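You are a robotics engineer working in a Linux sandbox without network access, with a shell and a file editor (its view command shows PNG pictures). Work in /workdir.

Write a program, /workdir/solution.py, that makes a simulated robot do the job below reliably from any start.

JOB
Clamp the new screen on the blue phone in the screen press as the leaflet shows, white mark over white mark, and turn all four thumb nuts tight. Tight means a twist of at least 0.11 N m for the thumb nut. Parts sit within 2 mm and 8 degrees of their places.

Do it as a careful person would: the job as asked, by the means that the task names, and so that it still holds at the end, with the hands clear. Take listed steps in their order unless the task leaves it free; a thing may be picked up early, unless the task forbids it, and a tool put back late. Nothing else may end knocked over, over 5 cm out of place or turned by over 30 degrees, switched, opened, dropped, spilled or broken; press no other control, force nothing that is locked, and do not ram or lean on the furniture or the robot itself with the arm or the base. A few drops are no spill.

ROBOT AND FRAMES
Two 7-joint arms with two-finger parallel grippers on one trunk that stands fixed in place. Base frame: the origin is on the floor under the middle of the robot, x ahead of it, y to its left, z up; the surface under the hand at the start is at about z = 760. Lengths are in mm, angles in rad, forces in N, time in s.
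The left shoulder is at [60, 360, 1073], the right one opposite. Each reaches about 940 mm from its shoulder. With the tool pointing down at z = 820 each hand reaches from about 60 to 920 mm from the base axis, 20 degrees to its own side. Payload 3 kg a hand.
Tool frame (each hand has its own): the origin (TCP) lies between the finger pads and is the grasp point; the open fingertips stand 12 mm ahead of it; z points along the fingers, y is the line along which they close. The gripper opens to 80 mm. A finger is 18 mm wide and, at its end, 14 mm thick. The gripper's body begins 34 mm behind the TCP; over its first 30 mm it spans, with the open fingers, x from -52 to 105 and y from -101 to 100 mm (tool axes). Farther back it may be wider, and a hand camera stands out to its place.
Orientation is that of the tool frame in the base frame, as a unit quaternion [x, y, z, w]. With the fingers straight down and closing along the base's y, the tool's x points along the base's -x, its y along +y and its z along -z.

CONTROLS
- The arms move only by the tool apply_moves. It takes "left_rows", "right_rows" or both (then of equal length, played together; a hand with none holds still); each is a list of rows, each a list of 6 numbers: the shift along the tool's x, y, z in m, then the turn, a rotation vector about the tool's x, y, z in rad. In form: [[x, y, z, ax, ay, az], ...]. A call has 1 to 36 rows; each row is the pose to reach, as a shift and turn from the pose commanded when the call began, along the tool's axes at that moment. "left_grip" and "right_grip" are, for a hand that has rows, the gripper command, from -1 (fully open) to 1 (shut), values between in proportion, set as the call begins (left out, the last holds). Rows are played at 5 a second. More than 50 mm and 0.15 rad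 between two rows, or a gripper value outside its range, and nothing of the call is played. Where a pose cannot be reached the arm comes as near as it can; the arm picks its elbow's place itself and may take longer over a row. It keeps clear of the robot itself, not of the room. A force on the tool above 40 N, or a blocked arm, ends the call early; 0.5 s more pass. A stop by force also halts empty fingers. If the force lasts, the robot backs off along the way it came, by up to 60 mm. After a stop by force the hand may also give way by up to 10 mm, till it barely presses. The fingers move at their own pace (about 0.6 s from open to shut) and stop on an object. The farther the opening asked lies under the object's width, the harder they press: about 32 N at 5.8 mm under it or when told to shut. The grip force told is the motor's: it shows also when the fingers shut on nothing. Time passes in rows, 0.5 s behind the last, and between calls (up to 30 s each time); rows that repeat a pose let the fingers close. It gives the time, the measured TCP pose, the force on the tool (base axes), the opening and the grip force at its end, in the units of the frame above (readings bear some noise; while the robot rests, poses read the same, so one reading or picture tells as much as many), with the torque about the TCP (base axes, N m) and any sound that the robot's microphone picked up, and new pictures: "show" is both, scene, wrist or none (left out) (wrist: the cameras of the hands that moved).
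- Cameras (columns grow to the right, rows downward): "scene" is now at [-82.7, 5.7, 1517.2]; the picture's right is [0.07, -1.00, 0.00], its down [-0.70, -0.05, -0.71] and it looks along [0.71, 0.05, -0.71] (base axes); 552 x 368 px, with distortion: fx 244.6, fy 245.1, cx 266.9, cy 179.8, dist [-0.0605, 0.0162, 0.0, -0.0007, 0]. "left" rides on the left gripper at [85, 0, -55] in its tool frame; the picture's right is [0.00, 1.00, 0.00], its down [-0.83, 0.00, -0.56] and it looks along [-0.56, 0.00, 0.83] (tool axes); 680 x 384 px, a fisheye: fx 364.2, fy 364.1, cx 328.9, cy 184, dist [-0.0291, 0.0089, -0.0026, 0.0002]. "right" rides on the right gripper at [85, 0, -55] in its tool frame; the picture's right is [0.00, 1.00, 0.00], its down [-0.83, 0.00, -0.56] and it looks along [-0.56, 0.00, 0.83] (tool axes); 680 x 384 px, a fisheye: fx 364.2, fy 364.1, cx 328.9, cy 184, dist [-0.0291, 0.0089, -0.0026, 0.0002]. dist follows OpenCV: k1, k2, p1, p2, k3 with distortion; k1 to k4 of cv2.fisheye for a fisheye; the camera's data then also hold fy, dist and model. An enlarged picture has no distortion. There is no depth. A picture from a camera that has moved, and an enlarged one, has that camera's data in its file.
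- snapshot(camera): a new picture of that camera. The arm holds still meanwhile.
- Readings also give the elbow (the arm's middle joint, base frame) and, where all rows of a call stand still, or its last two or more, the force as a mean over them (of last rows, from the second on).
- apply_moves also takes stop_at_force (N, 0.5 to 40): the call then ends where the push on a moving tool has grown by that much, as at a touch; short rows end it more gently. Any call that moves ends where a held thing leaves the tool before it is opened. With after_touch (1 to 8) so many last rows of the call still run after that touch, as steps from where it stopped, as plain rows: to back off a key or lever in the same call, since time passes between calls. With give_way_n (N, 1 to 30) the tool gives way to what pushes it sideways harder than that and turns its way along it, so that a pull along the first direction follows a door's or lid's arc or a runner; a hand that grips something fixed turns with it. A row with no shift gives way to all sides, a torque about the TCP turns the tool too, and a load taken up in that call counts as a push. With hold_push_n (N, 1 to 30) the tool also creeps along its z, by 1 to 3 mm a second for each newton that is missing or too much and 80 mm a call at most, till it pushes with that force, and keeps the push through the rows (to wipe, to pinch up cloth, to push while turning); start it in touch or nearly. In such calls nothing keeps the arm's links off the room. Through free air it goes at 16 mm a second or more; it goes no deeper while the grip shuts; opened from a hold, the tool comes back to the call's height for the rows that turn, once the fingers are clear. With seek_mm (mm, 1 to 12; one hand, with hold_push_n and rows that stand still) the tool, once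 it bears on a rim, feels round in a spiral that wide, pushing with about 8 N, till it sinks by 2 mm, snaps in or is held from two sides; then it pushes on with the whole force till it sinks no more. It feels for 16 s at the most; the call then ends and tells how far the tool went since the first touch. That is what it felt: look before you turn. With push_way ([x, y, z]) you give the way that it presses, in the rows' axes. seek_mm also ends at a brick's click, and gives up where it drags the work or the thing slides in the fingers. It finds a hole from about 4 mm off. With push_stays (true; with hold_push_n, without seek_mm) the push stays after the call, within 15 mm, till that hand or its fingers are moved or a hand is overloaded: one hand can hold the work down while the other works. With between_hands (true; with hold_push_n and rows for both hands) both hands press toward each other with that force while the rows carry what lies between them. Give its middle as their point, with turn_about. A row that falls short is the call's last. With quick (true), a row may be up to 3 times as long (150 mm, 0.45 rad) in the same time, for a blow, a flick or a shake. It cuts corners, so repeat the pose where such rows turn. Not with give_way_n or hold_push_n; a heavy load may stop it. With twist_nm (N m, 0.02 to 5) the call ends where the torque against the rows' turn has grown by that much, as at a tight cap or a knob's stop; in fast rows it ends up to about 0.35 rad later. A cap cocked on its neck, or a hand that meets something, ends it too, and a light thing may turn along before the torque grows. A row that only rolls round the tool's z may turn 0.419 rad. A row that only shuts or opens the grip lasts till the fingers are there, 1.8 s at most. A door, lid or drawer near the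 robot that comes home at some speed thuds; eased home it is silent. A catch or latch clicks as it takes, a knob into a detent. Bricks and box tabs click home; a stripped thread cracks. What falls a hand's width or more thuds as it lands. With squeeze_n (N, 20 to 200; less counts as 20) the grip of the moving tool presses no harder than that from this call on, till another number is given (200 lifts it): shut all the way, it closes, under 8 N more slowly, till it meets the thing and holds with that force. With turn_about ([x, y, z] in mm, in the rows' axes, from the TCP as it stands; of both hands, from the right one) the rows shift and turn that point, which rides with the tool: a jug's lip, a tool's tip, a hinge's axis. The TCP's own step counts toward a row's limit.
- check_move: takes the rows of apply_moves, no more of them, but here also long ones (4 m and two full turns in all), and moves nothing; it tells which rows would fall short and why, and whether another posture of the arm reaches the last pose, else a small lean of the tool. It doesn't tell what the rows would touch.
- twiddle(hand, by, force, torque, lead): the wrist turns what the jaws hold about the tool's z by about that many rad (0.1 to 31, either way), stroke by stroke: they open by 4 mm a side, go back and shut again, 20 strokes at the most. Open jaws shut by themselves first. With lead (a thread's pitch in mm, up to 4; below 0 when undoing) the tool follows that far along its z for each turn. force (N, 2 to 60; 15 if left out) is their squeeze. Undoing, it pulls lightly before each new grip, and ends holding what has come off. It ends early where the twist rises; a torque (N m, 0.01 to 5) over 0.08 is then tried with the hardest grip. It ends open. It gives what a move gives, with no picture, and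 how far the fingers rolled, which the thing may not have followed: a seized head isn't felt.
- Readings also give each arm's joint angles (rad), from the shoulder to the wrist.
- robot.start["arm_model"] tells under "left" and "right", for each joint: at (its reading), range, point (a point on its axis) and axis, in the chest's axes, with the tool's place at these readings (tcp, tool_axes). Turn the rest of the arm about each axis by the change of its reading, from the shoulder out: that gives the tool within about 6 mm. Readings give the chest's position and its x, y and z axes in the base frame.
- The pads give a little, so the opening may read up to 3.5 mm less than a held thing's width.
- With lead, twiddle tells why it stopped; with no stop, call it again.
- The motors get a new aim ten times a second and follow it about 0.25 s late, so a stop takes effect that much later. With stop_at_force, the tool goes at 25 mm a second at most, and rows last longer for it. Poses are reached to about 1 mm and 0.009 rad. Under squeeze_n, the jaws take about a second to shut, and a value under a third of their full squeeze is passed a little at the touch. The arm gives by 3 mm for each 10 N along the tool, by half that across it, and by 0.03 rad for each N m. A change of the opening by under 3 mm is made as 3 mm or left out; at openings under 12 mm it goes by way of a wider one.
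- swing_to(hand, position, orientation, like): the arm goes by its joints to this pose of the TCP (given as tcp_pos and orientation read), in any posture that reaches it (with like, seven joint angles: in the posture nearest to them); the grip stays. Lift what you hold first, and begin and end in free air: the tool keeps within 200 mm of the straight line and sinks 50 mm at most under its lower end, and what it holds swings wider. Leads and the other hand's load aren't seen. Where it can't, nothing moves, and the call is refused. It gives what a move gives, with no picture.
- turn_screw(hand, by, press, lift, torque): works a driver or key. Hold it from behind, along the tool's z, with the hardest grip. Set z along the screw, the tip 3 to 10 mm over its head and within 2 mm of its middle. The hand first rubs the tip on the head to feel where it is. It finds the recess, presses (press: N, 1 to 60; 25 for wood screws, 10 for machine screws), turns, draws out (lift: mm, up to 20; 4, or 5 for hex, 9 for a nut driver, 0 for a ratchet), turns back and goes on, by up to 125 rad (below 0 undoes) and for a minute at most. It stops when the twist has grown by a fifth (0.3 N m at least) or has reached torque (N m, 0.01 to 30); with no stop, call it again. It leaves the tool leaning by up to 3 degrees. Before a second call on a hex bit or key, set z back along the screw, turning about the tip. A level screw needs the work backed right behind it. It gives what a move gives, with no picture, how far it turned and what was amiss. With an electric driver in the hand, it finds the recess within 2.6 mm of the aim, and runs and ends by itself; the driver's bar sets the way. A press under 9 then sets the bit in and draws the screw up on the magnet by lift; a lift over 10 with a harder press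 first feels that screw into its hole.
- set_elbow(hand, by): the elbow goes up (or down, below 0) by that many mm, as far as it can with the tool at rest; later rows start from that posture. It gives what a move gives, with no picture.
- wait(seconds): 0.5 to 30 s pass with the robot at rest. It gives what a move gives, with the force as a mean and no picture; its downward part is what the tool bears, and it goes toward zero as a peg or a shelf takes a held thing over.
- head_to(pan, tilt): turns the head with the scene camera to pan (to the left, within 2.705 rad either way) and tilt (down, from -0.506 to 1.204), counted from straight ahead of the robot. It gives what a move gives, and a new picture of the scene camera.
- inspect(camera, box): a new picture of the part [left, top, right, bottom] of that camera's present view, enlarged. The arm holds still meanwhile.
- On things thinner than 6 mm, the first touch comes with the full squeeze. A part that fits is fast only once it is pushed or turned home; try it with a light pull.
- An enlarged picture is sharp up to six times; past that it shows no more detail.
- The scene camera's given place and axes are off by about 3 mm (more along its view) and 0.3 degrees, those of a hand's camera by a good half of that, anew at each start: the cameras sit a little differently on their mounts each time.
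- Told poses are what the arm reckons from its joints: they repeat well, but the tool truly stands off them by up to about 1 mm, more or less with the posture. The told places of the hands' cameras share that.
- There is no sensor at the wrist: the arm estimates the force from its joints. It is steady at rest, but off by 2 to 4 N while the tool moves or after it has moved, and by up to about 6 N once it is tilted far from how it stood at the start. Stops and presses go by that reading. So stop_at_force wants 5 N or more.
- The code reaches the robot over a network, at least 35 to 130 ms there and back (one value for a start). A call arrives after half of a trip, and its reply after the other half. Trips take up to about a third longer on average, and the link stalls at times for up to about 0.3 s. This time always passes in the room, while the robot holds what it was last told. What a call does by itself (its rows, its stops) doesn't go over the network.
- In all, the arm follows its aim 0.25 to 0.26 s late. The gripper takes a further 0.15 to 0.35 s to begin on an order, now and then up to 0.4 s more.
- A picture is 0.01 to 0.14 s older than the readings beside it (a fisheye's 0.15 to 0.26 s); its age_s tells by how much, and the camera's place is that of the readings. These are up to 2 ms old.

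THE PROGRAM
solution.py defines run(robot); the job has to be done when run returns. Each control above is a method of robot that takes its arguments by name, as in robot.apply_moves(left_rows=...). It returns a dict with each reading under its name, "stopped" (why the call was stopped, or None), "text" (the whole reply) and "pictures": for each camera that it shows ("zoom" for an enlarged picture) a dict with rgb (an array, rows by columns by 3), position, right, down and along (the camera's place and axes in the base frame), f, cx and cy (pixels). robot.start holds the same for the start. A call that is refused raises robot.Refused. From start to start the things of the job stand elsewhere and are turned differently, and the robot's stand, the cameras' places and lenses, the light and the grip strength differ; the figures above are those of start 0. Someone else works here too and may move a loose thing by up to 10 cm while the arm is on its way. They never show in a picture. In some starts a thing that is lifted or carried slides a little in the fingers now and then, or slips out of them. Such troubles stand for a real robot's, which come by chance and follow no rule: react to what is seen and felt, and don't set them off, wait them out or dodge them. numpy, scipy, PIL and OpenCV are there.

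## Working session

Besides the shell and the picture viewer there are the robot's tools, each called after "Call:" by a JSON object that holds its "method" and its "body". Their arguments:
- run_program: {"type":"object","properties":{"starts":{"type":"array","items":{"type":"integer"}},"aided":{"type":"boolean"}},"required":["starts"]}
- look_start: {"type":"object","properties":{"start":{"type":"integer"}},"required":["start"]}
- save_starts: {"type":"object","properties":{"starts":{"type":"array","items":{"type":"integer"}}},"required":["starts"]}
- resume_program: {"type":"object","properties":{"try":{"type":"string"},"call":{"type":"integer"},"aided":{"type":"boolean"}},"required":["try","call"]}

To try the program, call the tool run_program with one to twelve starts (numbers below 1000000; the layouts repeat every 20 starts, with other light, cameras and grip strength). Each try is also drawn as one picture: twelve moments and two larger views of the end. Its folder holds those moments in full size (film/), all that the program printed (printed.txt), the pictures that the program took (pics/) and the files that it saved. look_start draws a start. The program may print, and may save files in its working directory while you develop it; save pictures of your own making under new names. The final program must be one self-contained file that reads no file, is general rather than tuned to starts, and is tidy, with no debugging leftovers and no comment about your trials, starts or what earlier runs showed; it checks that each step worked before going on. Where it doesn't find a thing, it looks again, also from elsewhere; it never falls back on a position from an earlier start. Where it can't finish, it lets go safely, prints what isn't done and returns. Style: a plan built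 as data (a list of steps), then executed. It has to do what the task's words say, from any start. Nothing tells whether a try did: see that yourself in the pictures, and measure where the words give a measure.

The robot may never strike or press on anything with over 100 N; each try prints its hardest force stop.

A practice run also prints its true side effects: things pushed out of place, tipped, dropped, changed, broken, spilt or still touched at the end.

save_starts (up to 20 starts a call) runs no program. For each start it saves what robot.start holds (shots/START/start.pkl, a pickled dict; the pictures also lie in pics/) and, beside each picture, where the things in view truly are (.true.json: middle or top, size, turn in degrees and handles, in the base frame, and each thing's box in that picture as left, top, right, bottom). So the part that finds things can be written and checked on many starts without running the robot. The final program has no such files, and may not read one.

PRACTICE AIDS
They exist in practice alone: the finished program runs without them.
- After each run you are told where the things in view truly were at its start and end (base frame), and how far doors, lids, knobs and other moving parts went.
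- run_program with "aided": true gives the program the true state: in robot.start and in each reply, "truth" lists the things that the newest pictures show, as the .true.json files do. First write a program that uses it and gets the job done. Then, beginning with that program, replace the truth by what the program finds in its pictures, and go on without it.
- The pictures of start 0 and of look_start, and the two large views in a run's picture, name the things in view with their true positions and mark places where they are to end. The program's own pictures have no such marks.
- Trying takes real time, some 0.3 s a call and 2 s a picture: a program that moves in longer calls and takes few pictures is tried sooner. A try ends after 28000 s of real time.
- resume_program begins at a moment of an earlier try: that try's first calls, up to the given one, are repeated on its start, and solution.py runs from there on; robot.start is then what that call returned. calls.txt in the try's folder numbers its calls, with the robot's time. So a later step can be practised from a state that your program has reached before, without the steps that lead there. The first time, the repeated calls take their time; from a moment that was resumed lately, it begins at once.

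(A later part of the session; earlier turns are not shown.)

```bash
cd /workdir && grep -v "^  press" runs/030_start39/log.txt | cut -c1-84 | head -34; grep -A32 '^def run' runs/030_start39/solution.py | tail -33; grep -v "^  press" runs/029_start39/log.txt | cut -c1-84; grep -v "^  press" runs/028_start39/log.txt | cut -c1-100
```

```text
start                              60.0/-14    60.0/127    59.0/-45    61.0/-16    [
nut (43, 40) 0.99 [42.97 39.89 60.32] [ 0.1  0.2 15.9] 4.5 #2
+0.02 0.16 0.15 F0.9 0.6 w24.4     60.0/-59    60.0/134    59.0/-43    61.0/-16    (
+0.05 0.30 0.25 F4.0 0.1 w24.4     60.0/-103   60.0/134    59.0/-42    61.0/-16    (
nut (-43, -40) 0.97 [-43.17 -40.02  59.59] [-0.1 -0.2  2.1] 4.5 #4
-0.06 -0.01 -0.03 F0.4 0.0 w25.1   60.0/-101   60.0/90     59.0/-40    61.0/-15    (
+0.06 -0.02 -0.05 F0.7 0.0 w25.1   60.0/-114   60.0/48     59.0/-34    61.0/-11    (
nut (43, -40) 0.98 [ 43.02 -39.87  59.42] [-0.3 -0.4 -3.9] 4.5 #6
+0.00 -0.03 0.01 F0.3 -0.1 w23.5   60.0/-114   60.0/61     59.0/-67    61.0/-3     (
-0.02 0.01 -0.03 F0.3 0.4 w23.5    60.0/-114   60.0/84     59.0/-67    61.0/-1     (
nut (-43, 40) 0.98 [-43.28  40.07  60.85] [-0.1 -0.4 -1.1] 4.5 #8
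-0.07 0.03 0.00 F3.7 0.3 w25.1     60.0/-113   60.0/90     59.0/-63    61.0/-45    (
-0.11 -0.01 -0.02 F3.6 0.0 w25.1   60.0/-112   60.0/93     59.0/-60    61.0/-90    (
nut (43, 40) 0.99 [42.97 39.86 60.05] [0.1 0.2 8.8] 4.5 #10
+0.05 0.46 0.29 F2.9 0.5 w24.2     60.0/-149   60.0/93     59.0/-60    61.0/-89    (
+0.07 0.38 0.27 F6.4 0.7 w24.2     60.0/-149   60.0/94     59.0/-60    61.0/-89    (
nut (-43, -40) 0.99 [-43.22 -40.07  59.51] [-0.  -0.3 31.7] 4.5 #12
+0.01 0.01 -0.06 F1.0 0.5 w24.8    60.0/-149   60.0/49     59.0/-60    61.0/-88    (
+0.00 0.18 0.16 F0.8 0.8 w25.1     60.0/-149   60.0/43     59.0/-60    61.0/-87    (
nut (43, -40) 0.99 [ 43.02 -39.87  59.44] [-0.4 -0.4 -0.1] 4.5 #14
-0.01 -0.03 -0.03 F0.8 0.1 w23.5   60.0/-148   60.0/46     59.0/-69    61.0/-87    (
+0.01 0.01 -0.03 F0.1 0.2 w23.5    60.0/-148   60.0/47     59.0/-68    61.0/-86    (
nut (-43, 40) 0.98 [-43.25  40.05  60.59] [-0.1 -0.4  3.6] 4.5 #16
+0.04 0.05 0.02 F3.9 1.3 w23.5     60.0/-146   60.0/49     59.0/-67    61.0/-114   (
-0.10 0.05 0.05 F3.3 0.5 w23.5     60.0/-142   60.0/52     59.0/-64    60.0/-158   (
nut (43, 40) 0.99 [42.94 39.87 60.06] [0.  0.2 7.5] 4.5 #18
+0.18 0.41 0.37 F0.9 2.0 w24.2     60.0/-149   60.0/53     59.0/-64    60.0/-156   (
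+0.19 0.36 0.30 F0.4 0.0 w24.2     60.0/-149   60.0/54     59.0/-64    60.0/-156   (
nut (-43, -40) 0.99 [-43.19 -40.08  59.41] [ 0.1 -0.3 -5.5] 4.5 #20
+0.01 0.31 0.32 F3.3 0.7 w25.1     60.0/-149   60.0/44     59.0/-64    60.0/-156   (
-0.03 0.13 0.12 F0.6 -0.1 w25.1    60.0/-149   60.0/44     59.0/-64    60.0/-156   (
nut (43, -40) 0.99 [ 43.02 -39.86  59.43] [-0.3 -0.4 -3.4] 4.5 #22
+0.00 -0.02 0.00 F0.2 0.3 w23.5    60.0/-149   60.0/45     59.0/-68    60.0/-156   (
-0.03 0.01 0.00 F0.6 0.0 w23.5     60.0/-149   60.0/46     59.0/-68    60.0/-155   (

# DEBUG HELPERS
import pickle, time
from PIL import Image
np.set_printoptions(precision=2, suppress=True, linewidth=200)
_N = [0]
_LOG = open("log.txt", "w")
def show(T): return f'{T[:3,3]} h {np.degrees(heading(T)):.1f} t {np.degrees(slope(T)):.1f}'
def delta(T): return f'{T[:3,3]} {np.degrees(turn_of(T)).round(1)}'
def dbg(*a, pic=None):
    tag = ""
    if pic:
        _N[0] += 1
        v, items = pic
        tag = f"#{_N[0]}"
        pickle.dump(dict(jpg=cv2.imencode(".png", v.rgb)[1], camera=v.camera, focal=v.focal, centre=v.centre,
                         blockers=[(b.place, b.half) for b in v.blockers],
                         items=[(getattr(s, "name", "press"), p) for s, p in items]), open(f"v{_N[0]:03d}.pk", "wb"))
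--
def run(robot):
    robot, job = begin(robot)
    side = "left"
    job.handiest = lambda place: job.hands[side]
    nuts_true(job, "start")
    for rnd in range(4):
        for stud in CROSSWISE.values():
            hand = job.reach_nut(stud)
            for k in range(2):
                nuts_true(job, stroke(job, hand, np.pi / 4))
            job.step_back(hand)


RESUME='026_start39'
start                              60.0/-14    60.0/127    59.0/-45    61.0/-16    [
{'name': 'thumb nut', 'centre': [709.0, 80.0, 833.0], 'size': [26.0, 26.0, 14.0], 'y
10 s                               60.0/-14    60.0/127    59.0/-45    61.0/-16    [
nut (-43, -40) 0.99 [-43.23 -40.06  59.71] [ 0.  -0.3  7.8] 4.5 #2
reached (-43, -40)                 60.0/-14    60.0/127    59.0/-45    61.0/-16    (
shut                               60.0/-16    60.0/127    59.0/-42    61.0/-16    (
rolled 11.5                        60.0/-16    60.0/115    59.0/-39    61.0/-15    (
rolled 11.5                        60.0/-16    60.0/104    59.0/-39    61.0/-14    (
rolled 11.5                        60.0/-17    60.0/92     59.0/-38    61.0/-9     (
open                               60.0/-15    60.0/95     59.0/-36    61.0/-8     (
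3 s                                60.0/-15    60.0/95     59.0/-36    61.0/-8     (
tw 0.145 78 3 True                 60.0/-22    60.0/45     59.0/-20    61.0/7      (
tw 0.145 2 2 True                  60.0/-21    60.0/46     59.0/-10    61.0/11     (
back                               60.0/-21    60.0/48     59.0/-8     61.0/12     (
nut (43, -40) 0.98 [ 43.03 -39.85  59.52] [-0.4 -0.3 21.5] 4.5 #4
reached (43, -40)                  60.0/-21    60.0/48     59.0/-8     61.0/12     (
shut                               60.0/-20    60.0/49     59.0/-8     61.0/13     (
rolled 11.5                        60.0/-21    60.0/51     59.0/-20    61.0/14     (
rolled 11.5                        60.0/-22    60.0/52     59.0/-31    61.0/15     (
rolled 11.5                        60.0/-21    60.0/54     59.0/-43    61.0/16     (
open                               60.0/-21    60.0/55     59.0/-42    61.0/16     (
3 s                                60.0/-21    60.0/55     59.0/-42    61.0/16     (
tw 0.145 50 2 True                 60.0/-27    60.0/66     59.0/-69    61.0/22     (
tw 0.145 0 2 True                  60.0/-25    60.0/101    59.0/-67    61.0/34     (
back                               60.0/-25    60.0/101    59.0/-67    61.0/34     (
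left rest [-0.06, -0.07, -0.06, -0.06, -0.06, -0.07] [-0.07, -0.07, -0.07] 
  roll [-0.09, -0.05, 0.03, 0.0, -0.1, -0.08, -0.08, -0.11, -0.08, -0.07, 0.0, -0.04] 
  roll [-0.09, 0.06, 0.1, 0.04, 0.04, 0.0, -0.05, 0.02, -0.04, 0.01, 0.01, -0.07] 
  twist_nm 0.03 stopped in row 2 (left hand): the torque grew by the amount asked; the commanded pos
  twist_nm 0.06 stopped in row 3 (left hand): the torque grew by the amount asked; the commanded pos
  twist_nm 0.1 stopped in row 4 (left hand): the torque grew by the amount asked; the commanded pose
right rest [-0.02, -0.02, -0.02, -0.02, -0.03, -0.03] [-0.04, -0.03, -0.03] 
  roll [-0.11, -0.18, -0.15, -0.23, -0.24, -0.28, -0.38, -0.33, -0.27, -0.14, -0.15, -0.23] 
  roll [-0.34, -0.28, -0.21, -0.32, -0.41, -0.18, -0.16, -0.13, -0.16, -0.12, -0.04, -0.12] 
  twist_nm 0.03 stopped in row 3 (right hand): the torque grew by the amount asked; the commanded po
  twist_nm 0.06 None -0.6022821143701154 
  twist_nm 0.1 stopped in row 4 (right hand): the torque grew by the amount asked; the commanded pos
clock: 2051.0
left_tcp_pos: [381.0, 440.4, 1050.0]
left_orientation: [0.004, 1.0, 0.0, -0.002]
left_wrist_force: [0.6, 1.8, 0.1]
left_mean force: [0.59, 1.75, 0.12]
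left_moment: [-0.36, 0.09, -0.02]
left_gripper_width: 34.7
left_grasp_force: 0.1
left_joint angles: [-0.18, -0.674, -0.063, 2.749, -0.045, 1.068, -0.215]
left_elbow: [-71.1, 341.0, 1371.0]
right_tcp_pos: [623.5, 79.4, 916.0]
right_orientation: [0.392, 0.92, -0.001, 0.002]
right_wrist_force: [-0.9, 0.4, -0.6]
right_mean force: [-1.04, 0.36, -0.6]
right_moment: [-0.15, -0.21, -0.17]
right_gripper_width: 33.8
right_grasp_force: 0.0
right_joint angles: [-1.888, -0.86, 2.337, 1.456, 0.653, 1.107, 1.134]
right_elbow: [203.0, -116.0, 1236.0]
chest position: [0.3, -0.1, 1073.1]
chest axes: [[1.0, 0.0, 0.0], [0.0, 1.0, 0.0], [0.0, 0.0, 1.0]]
head pan, tilt: [0.002, 0.901] 
```

```bash
cd /workdir && cat src/c_survey.py; cat dev/ed.py
```

```text
# ---------------------------------------------------------------------------------------- survey

TABLE_Z = 760
BOARD_Z = TABLE_Z + BOARD.height
LYING_FLAT = (3, 3, 3, 0.001, 0.001, 0.05)
LYING_ANYHOW = (3, 3, 4, 0.2, 0.2, 0.15)
TUMBLED = (6, 6, 10, 0.3, 0.3, 0.2)
HALF_TURN = np.radians(np.arange(-90, 90, 3))
SLAB = Prism(rounded(138, 57, 8), 10, 3)
FLAT_PARTS = {BED_PAD: 0.2, PHONE: 0.3, SCREEN: 0.15, CUSHION: 0.2, PLATE: 0}  # with the share of edges that hardly show


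class Thing:
    """A part that lies somewhere, how often each hand has failed with it, and the turns that it was given."""

    def __init__(self, part, place):
        self.part, self.place, self.failures, self.turns = part, place, Counter(), 0.0

    def box(self, grow=0):
        return self.part.box(self.place, grow)


def turned(z, headings):
    return [pose(z * Z, angle * Z) for angle in headings]


def find_board(top):
    guess = spot(top, BOARD.rim, turned(TABLE_Z, np.radians(np.arange(-30, 31))), 1, 3)[0].place
    return refine([top], BOARD, guess, (5, 5, 10, 0.006, 0.006, 0.02), 5)


def find_press(top, board):
    guesses = [s.place for s in spot(top, PRESS.rim, turned(BOARD_Z, HALF_TURN), 12, 2) if on_bench(board, s.place)]
    fits = [locate(top, PRESS, [guess], [3 * X, 3 * Y], 1, LYING_FLAT) for guess in guesses[:5]]
    return max(fits, key=lambda fit: fit.support, default=Fit(board, 0.0))


def find_leaflet(top, board):
    guess = board @ pose((BOARD.size[0] / 2 + 10, 0, 5))
    return locate(top, LEAFLET, [guess], [30 * X, 150 * Y], 1.5, (3, 3, 0.1, 0.001, 0.001, 0.02))


def on_bench(board, place):
    """Whether a place lies on the board or close to it."""
    x, y, _ = carry(inv(board), place[:3, 3])
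    return -200 < x < 260 and abs(y) < 455


def grid(xs, ys, z):
    return [(x, y, z) for x in xs for y in ys]


def tell_apart(top, faces, parts, grey):
    """Share out the flat parts among the top faces that were seen, each the right way round."""

    def likeness(face, part):
        red, green, blue = np.median(top.colours(face, grid(np.linspace(-55, 55, 9), (-15, 0, 15), 0)), 0) / grey
        coloured = BED_PAD if red > 1.6 * green else CUSHION if green > max(1.25 * red, 1.4 * blue) else None
        guess = pose(-part.height * Z) @ face
        turns = [half + nudge for half in (0, np.pi) for nudge in (-0.03, 0, 0.03)]
        fit = locate(top, part, [guess @ pose(turn=turn * Z) for turn in turns], [4 * X, 4 * Y], 1, LYING_FLAT)
        colour_fits = coloured is (part if part in (BED_PAD, CUSHION) else None)
        return Fit(fit.place, colour_fits * (fit.support + FLAT_PARTS[part]))

    fits = [[likeness(face, part) for part in parts] for face in faces]
    merits = np.reshape([fit.support for row in fits for fit in row], (len(faces), len(parts)))
    return [Thing(parts[k], fits[n][k].place) for n, k in zip(*linear_sum_assignment(-merits)) if merits[n, k] > 0.6]


def find_things(top, scene):
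    """The loose parts that lie about flat on the bench in a view from above."""
    grey = np.median(top.colours(scene.board, grid(np.linspace(-120, 120, 13), np.linspace(-310, 310, 31), 6)), 0)
    taken = [LEAFLET.box(scene.leaflet), PRESS.box(scene.press)]

    def spots(shape, edges, headings, shrink, least, suits=lambda place: True):
        for place, support in spot(top, edges, turned(BOARD_Z, headings), 40, shrink):
            free = not any(box.hides(top.camera[:3, 3], carry(place, shape.height * Z)) for box in taken)
            if support > least and free and on_bench(scene.board, place) and suits(place):
                taken.append(shape.box(place, 3))
                yield place

    def blueness(place, points):
        red, _, blue = np.median(top.colours(place, points), 0) / grey
        return blue / red

    faces = [place @ pose(SLAB.height * Z) for place in spots(SLAB, SLAB.rim, HALF_TURN, 2, 0.8)]
    things = tell_apart(top, faces, [part for part in FLAT_PARTS if all(laid.part is not part for laid in scene.laid)], grey)
    along = grid(np.linspace(-30, 30, 9), (-4, 0, 4), BAR.height)
    things += [Thing(BAR, place) for place in
               spots(BAR, BAR.top, HALF_TURN, 1.5, 0.66, lambda place: blueness(place, along) > 1.7)]
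    knob = np.vstack([loop(polygon(12.8, 40), NUT.height - 1, 9), loop(polygon(3.3, 16), NUT.height - 1, 9)])
    for part, edges, radius, least in ((NUT, knob, 8, 0.72), (WASHER, WASHER.top, 6.2, 0.66)):
        ring = loop(polygon(radius, 12), part.height, 9)[:, :3]
        things += [Thing(part, place) for place in
                   spots(part, edges, [0], 1, least, lambda place: blueness(place, ring) < 1.4)]
    return things


def find_fallen(views, part, region):
    """Fits of a part in any posture within a box, in two views from different places; the best first."""
    if part.symmetry:
        tips = list(product((0, -0.35, 0.35), (0, -0.25, 0.25, -0.5, 0.5)))
        headings = np.arange(0, 2 * np.pi / part.symmetry, 0.06)
    else:
        tips, headings = [(0, 0), *polygon(0.3, 8), *polygon(0.6, 8)], [0]
    guesses = [pose((*region.place[:2, 3], BOARD_Z + rise), angle * Z) @ pose(turn=(*tip, 0))
               for rise in (3, 23, 43, 63) for angle in headings for tip in tips]
    top = from_above(views[:1], region.low, region.high, BOARD_Z + 25)
    fits = []
    for place, _ in spot(top, part.top, guesses, 14, 2 if part.symmetry else 1):
        place = refine(views[:1], part, place, TUMBLED, 5).place
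        sight = place[:3, 3] - views[0].camera[:3, 3]
        place = locate(views[1], part, [place], [sight * 45 / norm(sight)], 1.5, TUMBLED).place
        fits.append(refine(views, part, place, TUMBLED, 3))
    return sorted(fits, key=lambda fit: -fit.support)


def postures(part, place, heights):
    """Ways in which a part may lie near a place: turned a little, tipped, or higher or lower."""
    length, width, height = part.size
    if part.symmetry:
        tips = [(0, 0), (6 / width, 0), (-6 / width, 0), (0, 7 / length), (0, -7 / length)]
        turns = [pose(turn=angle * Z) @ pose(turn=(*tip, 0)) for tip in tips for angle in (-0.08, -0.04, 0, 0.04, 0.08)]
    else:
        turns = [pose()] + [pose(turn=(*tip, 0)) for angle in (0.15, 0.55) for tip in polygon(angle, 8)]
    return [pose(rise * Z) @ place @ pose(height * Z) @ turn @ pose(-height * Z) for turn in turns for rise in heights]


class Scene:
    """What is known of the bench. The places of laid parts are kept in the frame of the press."""

    def __init__(self, board, leaflet, press):
        self.board, self.leaflet, self.press = board, leaflet, press
        self.loose, self.laid, self.risers = [], [], []

    def shift(self, change):
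        self.board, self.leaflet, self.press = (change @ place for place in (self.board, self.leaflet, self.press))
        for thing in self.loose:
            thing.place = change @ thing.place

    def spare(self, part):
        return [thing for thing in self.loose if thing.part is part]

    def lacks(self, part):
        """Whether some part of this kind is neither laid nor known to lie about."""
        return sum(thing.part is part for thing in self.loose + self.laid) < part.count

    def is_new(self, views, part, fit):
        """Whether a fit shows a part that is lacking, rather than a known thing that looks like it."""

        def close(place):
            return norm((place - fit.place)[:2, 3]) < 12

        if fit.support < 0.6 or not self.lacks(part) or any(close(thing.place) for thing in self.loose):
            return False
        similar = [thing for thing in self.laid if abs(thing.part.size[0] - part.size[0]) < 15]
        under = [thing for thing in similar if close(self.press @ thing.place)][-1:]
        return all(thing.part is not part and
                   refine(views, thing.part, self.press @ thing.place, LYING_FLAT, 1).support < fit.support - 0.05
                   for thing in under)

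    def floors(self):
        return [Box(self.board, (-600, -900, -50), (600, 900, 0)), BOARD.box(self.board)] + self.risers

    def stack(self):
        return [thing.part.box(self.press @ thing.place) for thing in self.laid]

    def walls(self):
        """The leaflet, and the two ends of the room that the job may take up."""
        ends = [Box(self.board @ pose(y * Y), (-600, -100, 0), (600, 100, 150)) for y in (-620, 620)]
        return [LEAFLET.box(self.leaflet)] + ends

    def posts(self):
        posts = [(stud, PRESS.STUD_TOP) for stud in PRESS.STUDS] + [(pin, PRESS.PIN_TOP) for pin in PRESS.PINS]
        return [Box(self.press @ pose((*at, 0)), (-3, -3, 0), (3, 3, top)) for at, top in posts]

    def supports(self):
        """What the fingertips may come very near to."""
        return self.floors() + [PRESS.box(self.press)] + self.stack()

    def obstacles(self, besides=None):
        """What the hand should keep well away from."""
        return self.walls() + self.posts() + [thing.box(1) for thing in self.loose if thing is not besides]

    def in_press(self, thing):
        return (np.abs(carry(inv(self.press), thing.place[:3, 3])[:2]) < PRESS.size[:2] / 2).all()

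    def renew(self, things):
        """Take over a new list of loose things, but keep what is known of those that have not moved."""
        known, self.loose = self.loose, [thing for thing in self.loose if self.in_press(thing)]
        for thing in things:
            same = [old for old in known if old.part is thing.part and norm((old.place - thing.place)[:2, 3]) < 9]
            self.loose.append(same[0] if same and same[0] not in self.loose else thing)
def sub(f,a,b,n=1):
    s=open(f).read();assert s.count(a)>=1,(f,a);assert n==0 or s.count(a)==n,(f,a,s.count(a));open(f,'w').write(s.replace(a,b))
def between(f,a,b,new):
    s=open(f).read();i=s.index(a);j=s.index(b,i) if b else len(s);open(f,'w').write(s[:i]+new+s[j:])
A,B,C,D,E_,F,G=[f'/workdir/src/{n}.py' for n in'a_geometry b_vision c_survey d_hand e_planner f_job g_plan'.split()]
```

```bash
cd /workdir && cat src/b_vision.py
```

```text
# ---------------------------------------------------------------------------------------- vision

Fit = namedtuple("Fit", "place support")


class View:
    """A picture without distortion, the pose of its camera, and the boxes known to hide things."""

    def __init__(self, rgb, camera, focal, centre, blockers=()):
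        self.rgb, self.camera, self.focal, self.centre = rgb, camera, focal, np.array(centre, float)
        self.blockers = list(blockers)
        self.size = np.array(rgb.shape[1::-1])
        self.tone = cv2.GaussianBlur(16 * np.sqrt(rgb.astype(np.float32) + 8), (0, 0), 0.9)
        self.faint = max(1.2, 2.5 * np.median(norm(np.diff(self.tone, axis=1), axis=2)))

    def behind(self, *boxes):
        """The same view with more boxes known to hide things."""
        view = copy(self)
        view.blockers = self.blockers + list(boxes)
        return view

    def pixels(self, points):
        """Where points in the camera's frame show."""
        return self.focal * points[..., :2] / np.maximum(points[..., 2:], 1) + self.centre

    def colours(self, place, points):
        at = self.pixels(carry(inv(self.camera) @ place, points)).astype(np.float32)
        return cv2.remap(self.rgb, at[None], None, cv2.INTER_LINEAR)[0].astype(float)

    def outline(self, shape, place, in_camera=None):
        """The shape's edge samples in sight: their points, pixels and normals in the picture."""
        in_camera = inv(self.camera) @ place if in_camera is None else in_camera
        edges = shape.edges(inv(in_camera)[:3, 3])
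        at = self.pixels(carry(in_camera, edges[:, :3]))
        along = self.pixels(carry(in_camera, edges[:, :3] + 0.1 * edges[:, 3:])) - at
        seen = ((at > 4) & (at < self.size - 5)).all(1)
        for box in self.blockers:
            seen &= ~box.hides(self.camera[:3, 3], carry(place, edges[:, :3]))
        normal = along[:, ::-1] * (1, -1) / (norm(along, axis=1, keepdims=True) + 1e-9)
        return edges[seen, :3], at[seen], normal[seen]

    def probe(self, at, normal, width):
        """The offset and the strength of the likeliest edge across each sample."""
        reach = int(2.5 * width + 3)
        steps = np.arange(-reach, reach + 1)
        across = at[:, None] + steps[None, :, None] * normal[:, None]
        along = normal[:, None, ::-1] * (1, -1)
        profile = np.mean([cv2.remap(self.tone, (across + k * along).astype(np.float32), None, cv2.INTER_LINEAR,
                                     borderMode=cv2.BORDER_REPLICATE) for k in (-1.5, 0, 1.5)], 0)
        rise = norm(profile[:, 2:] - profile[:, :-2], axis=2) / 2
        before, peak, after = rise[:, :-2], rise[:, 1:-1], rise[:, 2:]
        offset = steps[2:-2] + np.clip(0.5 * (before - after) / np.minimum(before - 2 * peak + after, -1e-6), -0.5, 0.5)
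        strength = peak ** 2 / (peak ** 2 + self.faint ** 2) * ((peak >= before) & (peak > after))
        best = (strength * peak ** 0.3 * np.exp(-0.5 * (offset / width) ** 2)).argmax(1)
        rows = np.arange(len(at))
        return offset[rows, best], strength[rows, best]

    def grain(self, shrink):
        """Edge strength and direction at a coarser scale, as numbers with twice the edge's angle."""
        tone = cv2.resize(self.tone, None, fx=1 / shrink, fy=1 / shrink, interpolation=cv2.INTER_AREA)
        dx, dy = (cv2.Sobel(tone, cv2.CV_32F, *d) / 8 for d in ((1, 0), (0, 1)))
        field = ((dx + 1j * dy) ** 2).sum(2)
        field = field / (np.abs(field) + 2 * self.faint ** 2)
        return field.astype(np.complex64)

    def scale(self, place):
        """Pixels per mm at a place."""
        return self.focal / carry(inv(self.camera), place[:3, 3])[2]


def align(views, shape, model, doubt, rough):
    """Pull a shape's edges onto those in the pictures.

    model(x) gives the shape's place and each camera's pose; doubt holds the prior spread of each x;
    rough is how far off, in mm, the edges may lie at first. Returns x and the share of edges found.
    """
    x, doubt = np.zeros(len(doubt)), np.array(doubt, float)

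    def in_cameras(values):
        place, cameras = model(values)
        return [inv(camera) @ place for camera in cameras]

    for share in (1, 1, 0.7, 0.5, 0.35, 0.25, 0.15, 0.1, 0.1):
        place, now = model(x)[0], in_cameras(x)
        nudged = [in_cameras(x + 1e-4 * unit) for unit in np.eye(len(x))]
        rows, misses, weights, widths, near = [], [], [], [], []
        for k, view in enumerate(views):
            points, at, normal = view.outline(shape, place, now[k])
            if len(points) < 12:
                return x, 0.0
            width = max(1.4, share * rough * view.scale(place))
            offset, strength = view.probe(at, normal, width)
            rows.append(np.stack([((view.pixels(carry(m[k], points)) - at) * normal).sum(1) / 1e-4 for m in nudged], 1))
            misses.append(offset)
            weights.append(strength)
            widths.append(np.full(len(at), width))
            near.append(np.abs(offset) < max(1.2, 0.25 * view.scale(place)))
        rows, misses, weights, widths, near = map(np.concatenate, (rows, misses, weights, widths, near))
        step = np.zeros(len(x))
        for _ in range(3):
            weight = weights / (1 + ((misses - rows @ step) / (0.7 * widths)) ** 2) ** 2 / widths ** 2
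            step = np.linalg.solve(rows.T @ (rows * weight[:, None]) + np.diag(doubt ** -2),
                                   rows.T @ (weight * misses) - x / doubt ** 2)
        x = x + step
    return x, float(np.mean(near & (weights > 0.5)))


def refine(views, shape, place, doubt, rough):
    """Fit a shape near a place. Doubt is along and about its own axes; a bevel blurs its width."""

    def model(x):
        widened = np.diag([1, 1 + 2 * x[6] / shape.size[1], 1, 1])
        return place @ pose(x[:3], x[3:6]) @ widened, [view.camera for view in views]

    x, support = align(views, shape, model, [*doubt, shape.bevel], rough)
    return Fit(place @ pose(x[:3], x[3:6]), support)


def locate(view, shape, guesses, spans, pitch, doubt):
    """Try each guess at all shifts within the spans (vectors), then refine the likeliest few."""
    shrink = max(1.0, 0.8 * pitch * view.scale(guesses[0]))
    grain = view.grain(shrink)
    counts = [int(np.ceil(norm(span) / pitch)) for span in spans]
    shifts = np.array(list(product(*(np.linspace(-1, 1, 2 * n + 1) for n in counts)))) @ np.array(spans, float)
    inward, found = inv(view.camera), []
    for guess in guesses:
        points, _, normal = view.outline(shape, guess)
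        if len(points) < 12:
            continue
        at = view.pixels(carry(inward @ guess, points) + (shifts @ inward[:3, :3].T)[:, None])
        cell = np.clip(((at + 0.5) / shrink).astype(int), 0, np.array(grain.shape[::-1]) - 1)
        score = (grain[cell[..., 1], cell[..., 0]] * (normal @ (1, -1j)) ** 2).real.mean(1)
        found.append((score.max(), pose(shifts[score.argmax()]) @ guess))
    found.sort(key=lambda f: -f[0])
    fits = [refine([view], shape, place, doubt, pitch) for _, place in found[:6]]
    return max(fits, key=lambda fit: fit.support, default=Fit(guesses[0], 0.0))


def from_above(views, low, high, z):
    """Join pictures taken from one spot into one that looks straight down, 1 mm to a pixel at height z."""
    eye = views[0].camera[:3, 3]
    xs, ys = np.arange(high[0], low[0], -1.0), np.arange(high[1], low[1], -1.0)
    ground = np.stack(np.broadcast_arrays(xs[:, None], ys[None], z), -1)
    total, weights = np.zeros(ground.shape), np.full(ground.shape[:2], 1e-6)
    for view in views:
        at = view.pixels(carry(inv(view.camera), ground)).astype(np.float32)
        weight = np.clip(np.minimum(at - 1, view.size - 2 - at).min(-1) / 40, 0, 1) ** 2
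        total += weight[..., None] * cv2.remap(view.rgb, at, None, cv2.INTER_CUBIC)
        weights += weight
    camera = frame(eye, np.c_[-Y, -X, -Z])
    return View((total / weights[..., None]).astype(np.uint8), camera, eye[2] - z, (ys[0] - eye[1], xs[0] - eye[0]))


def spot(top_view, edges, guesses, count, shrink):
    """The places in a view from above where edges match best. Each guess gives a height and a posture."""
    grain = top_view.grain(shrink)
    planes = np.ascontiguousarray(grain.real), np.ascontiguousarray(-grain.imag)
    middle = edges[:, 2].mean() * Z
    best, winner = np.full(grain.shape, -1.0), np.zeros(grain.shape, int)
    for k, guess in enumerate(guesses):
        centre, at, ahead = (top_view.pixels(carry(inv(top_view.camera) @ guess, points))
                             for points in (middle, edges[:, :3], edges[:, :3] + edges[:, 3:]))
        cells = np.round((at - centre) / shrink).astype(int)
        half = np.abs(cells).max()
        kernel = np.zeros((2 * half + 1,) * 2, np.complex64)
        np.add.at(kernel, tuple(half + cells.T[::-1]), np.exp(2j * np.angle((ahead - at) @ (1j, 1))) / len(edges))
        score = sum(cv2.filter2D(plane, -1, weights.copy(), borderType=cv2.BORDER_CONSTANT)
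                    for plane, weights in zip(planes, (kernel.real, kernel.imag)))
        winner[score > best] = k
        best = np.maximum(best, score)
    peaks = np.argwhere(best >= cv2.dilate(best, np.ones((7, 7))))
    places = []
    for row, column in sorted(peaks, key=lambda peak: -best[tuple(peak)])[:count]:
        guess = guesses[winner[row, column]]
        top = carry(guess, middle)
        offset = ((np.array([column, row]) + 0.5) * shrink - 0.5 - top_view.centre) / top_view.scale(pose(top))
        shift = top_view.camera[:2, 3] - offset[::-1] - top[:2]
        places.append(Fit(pose((*shift, 0)) @ guess, best[row, column]))
    return places
```

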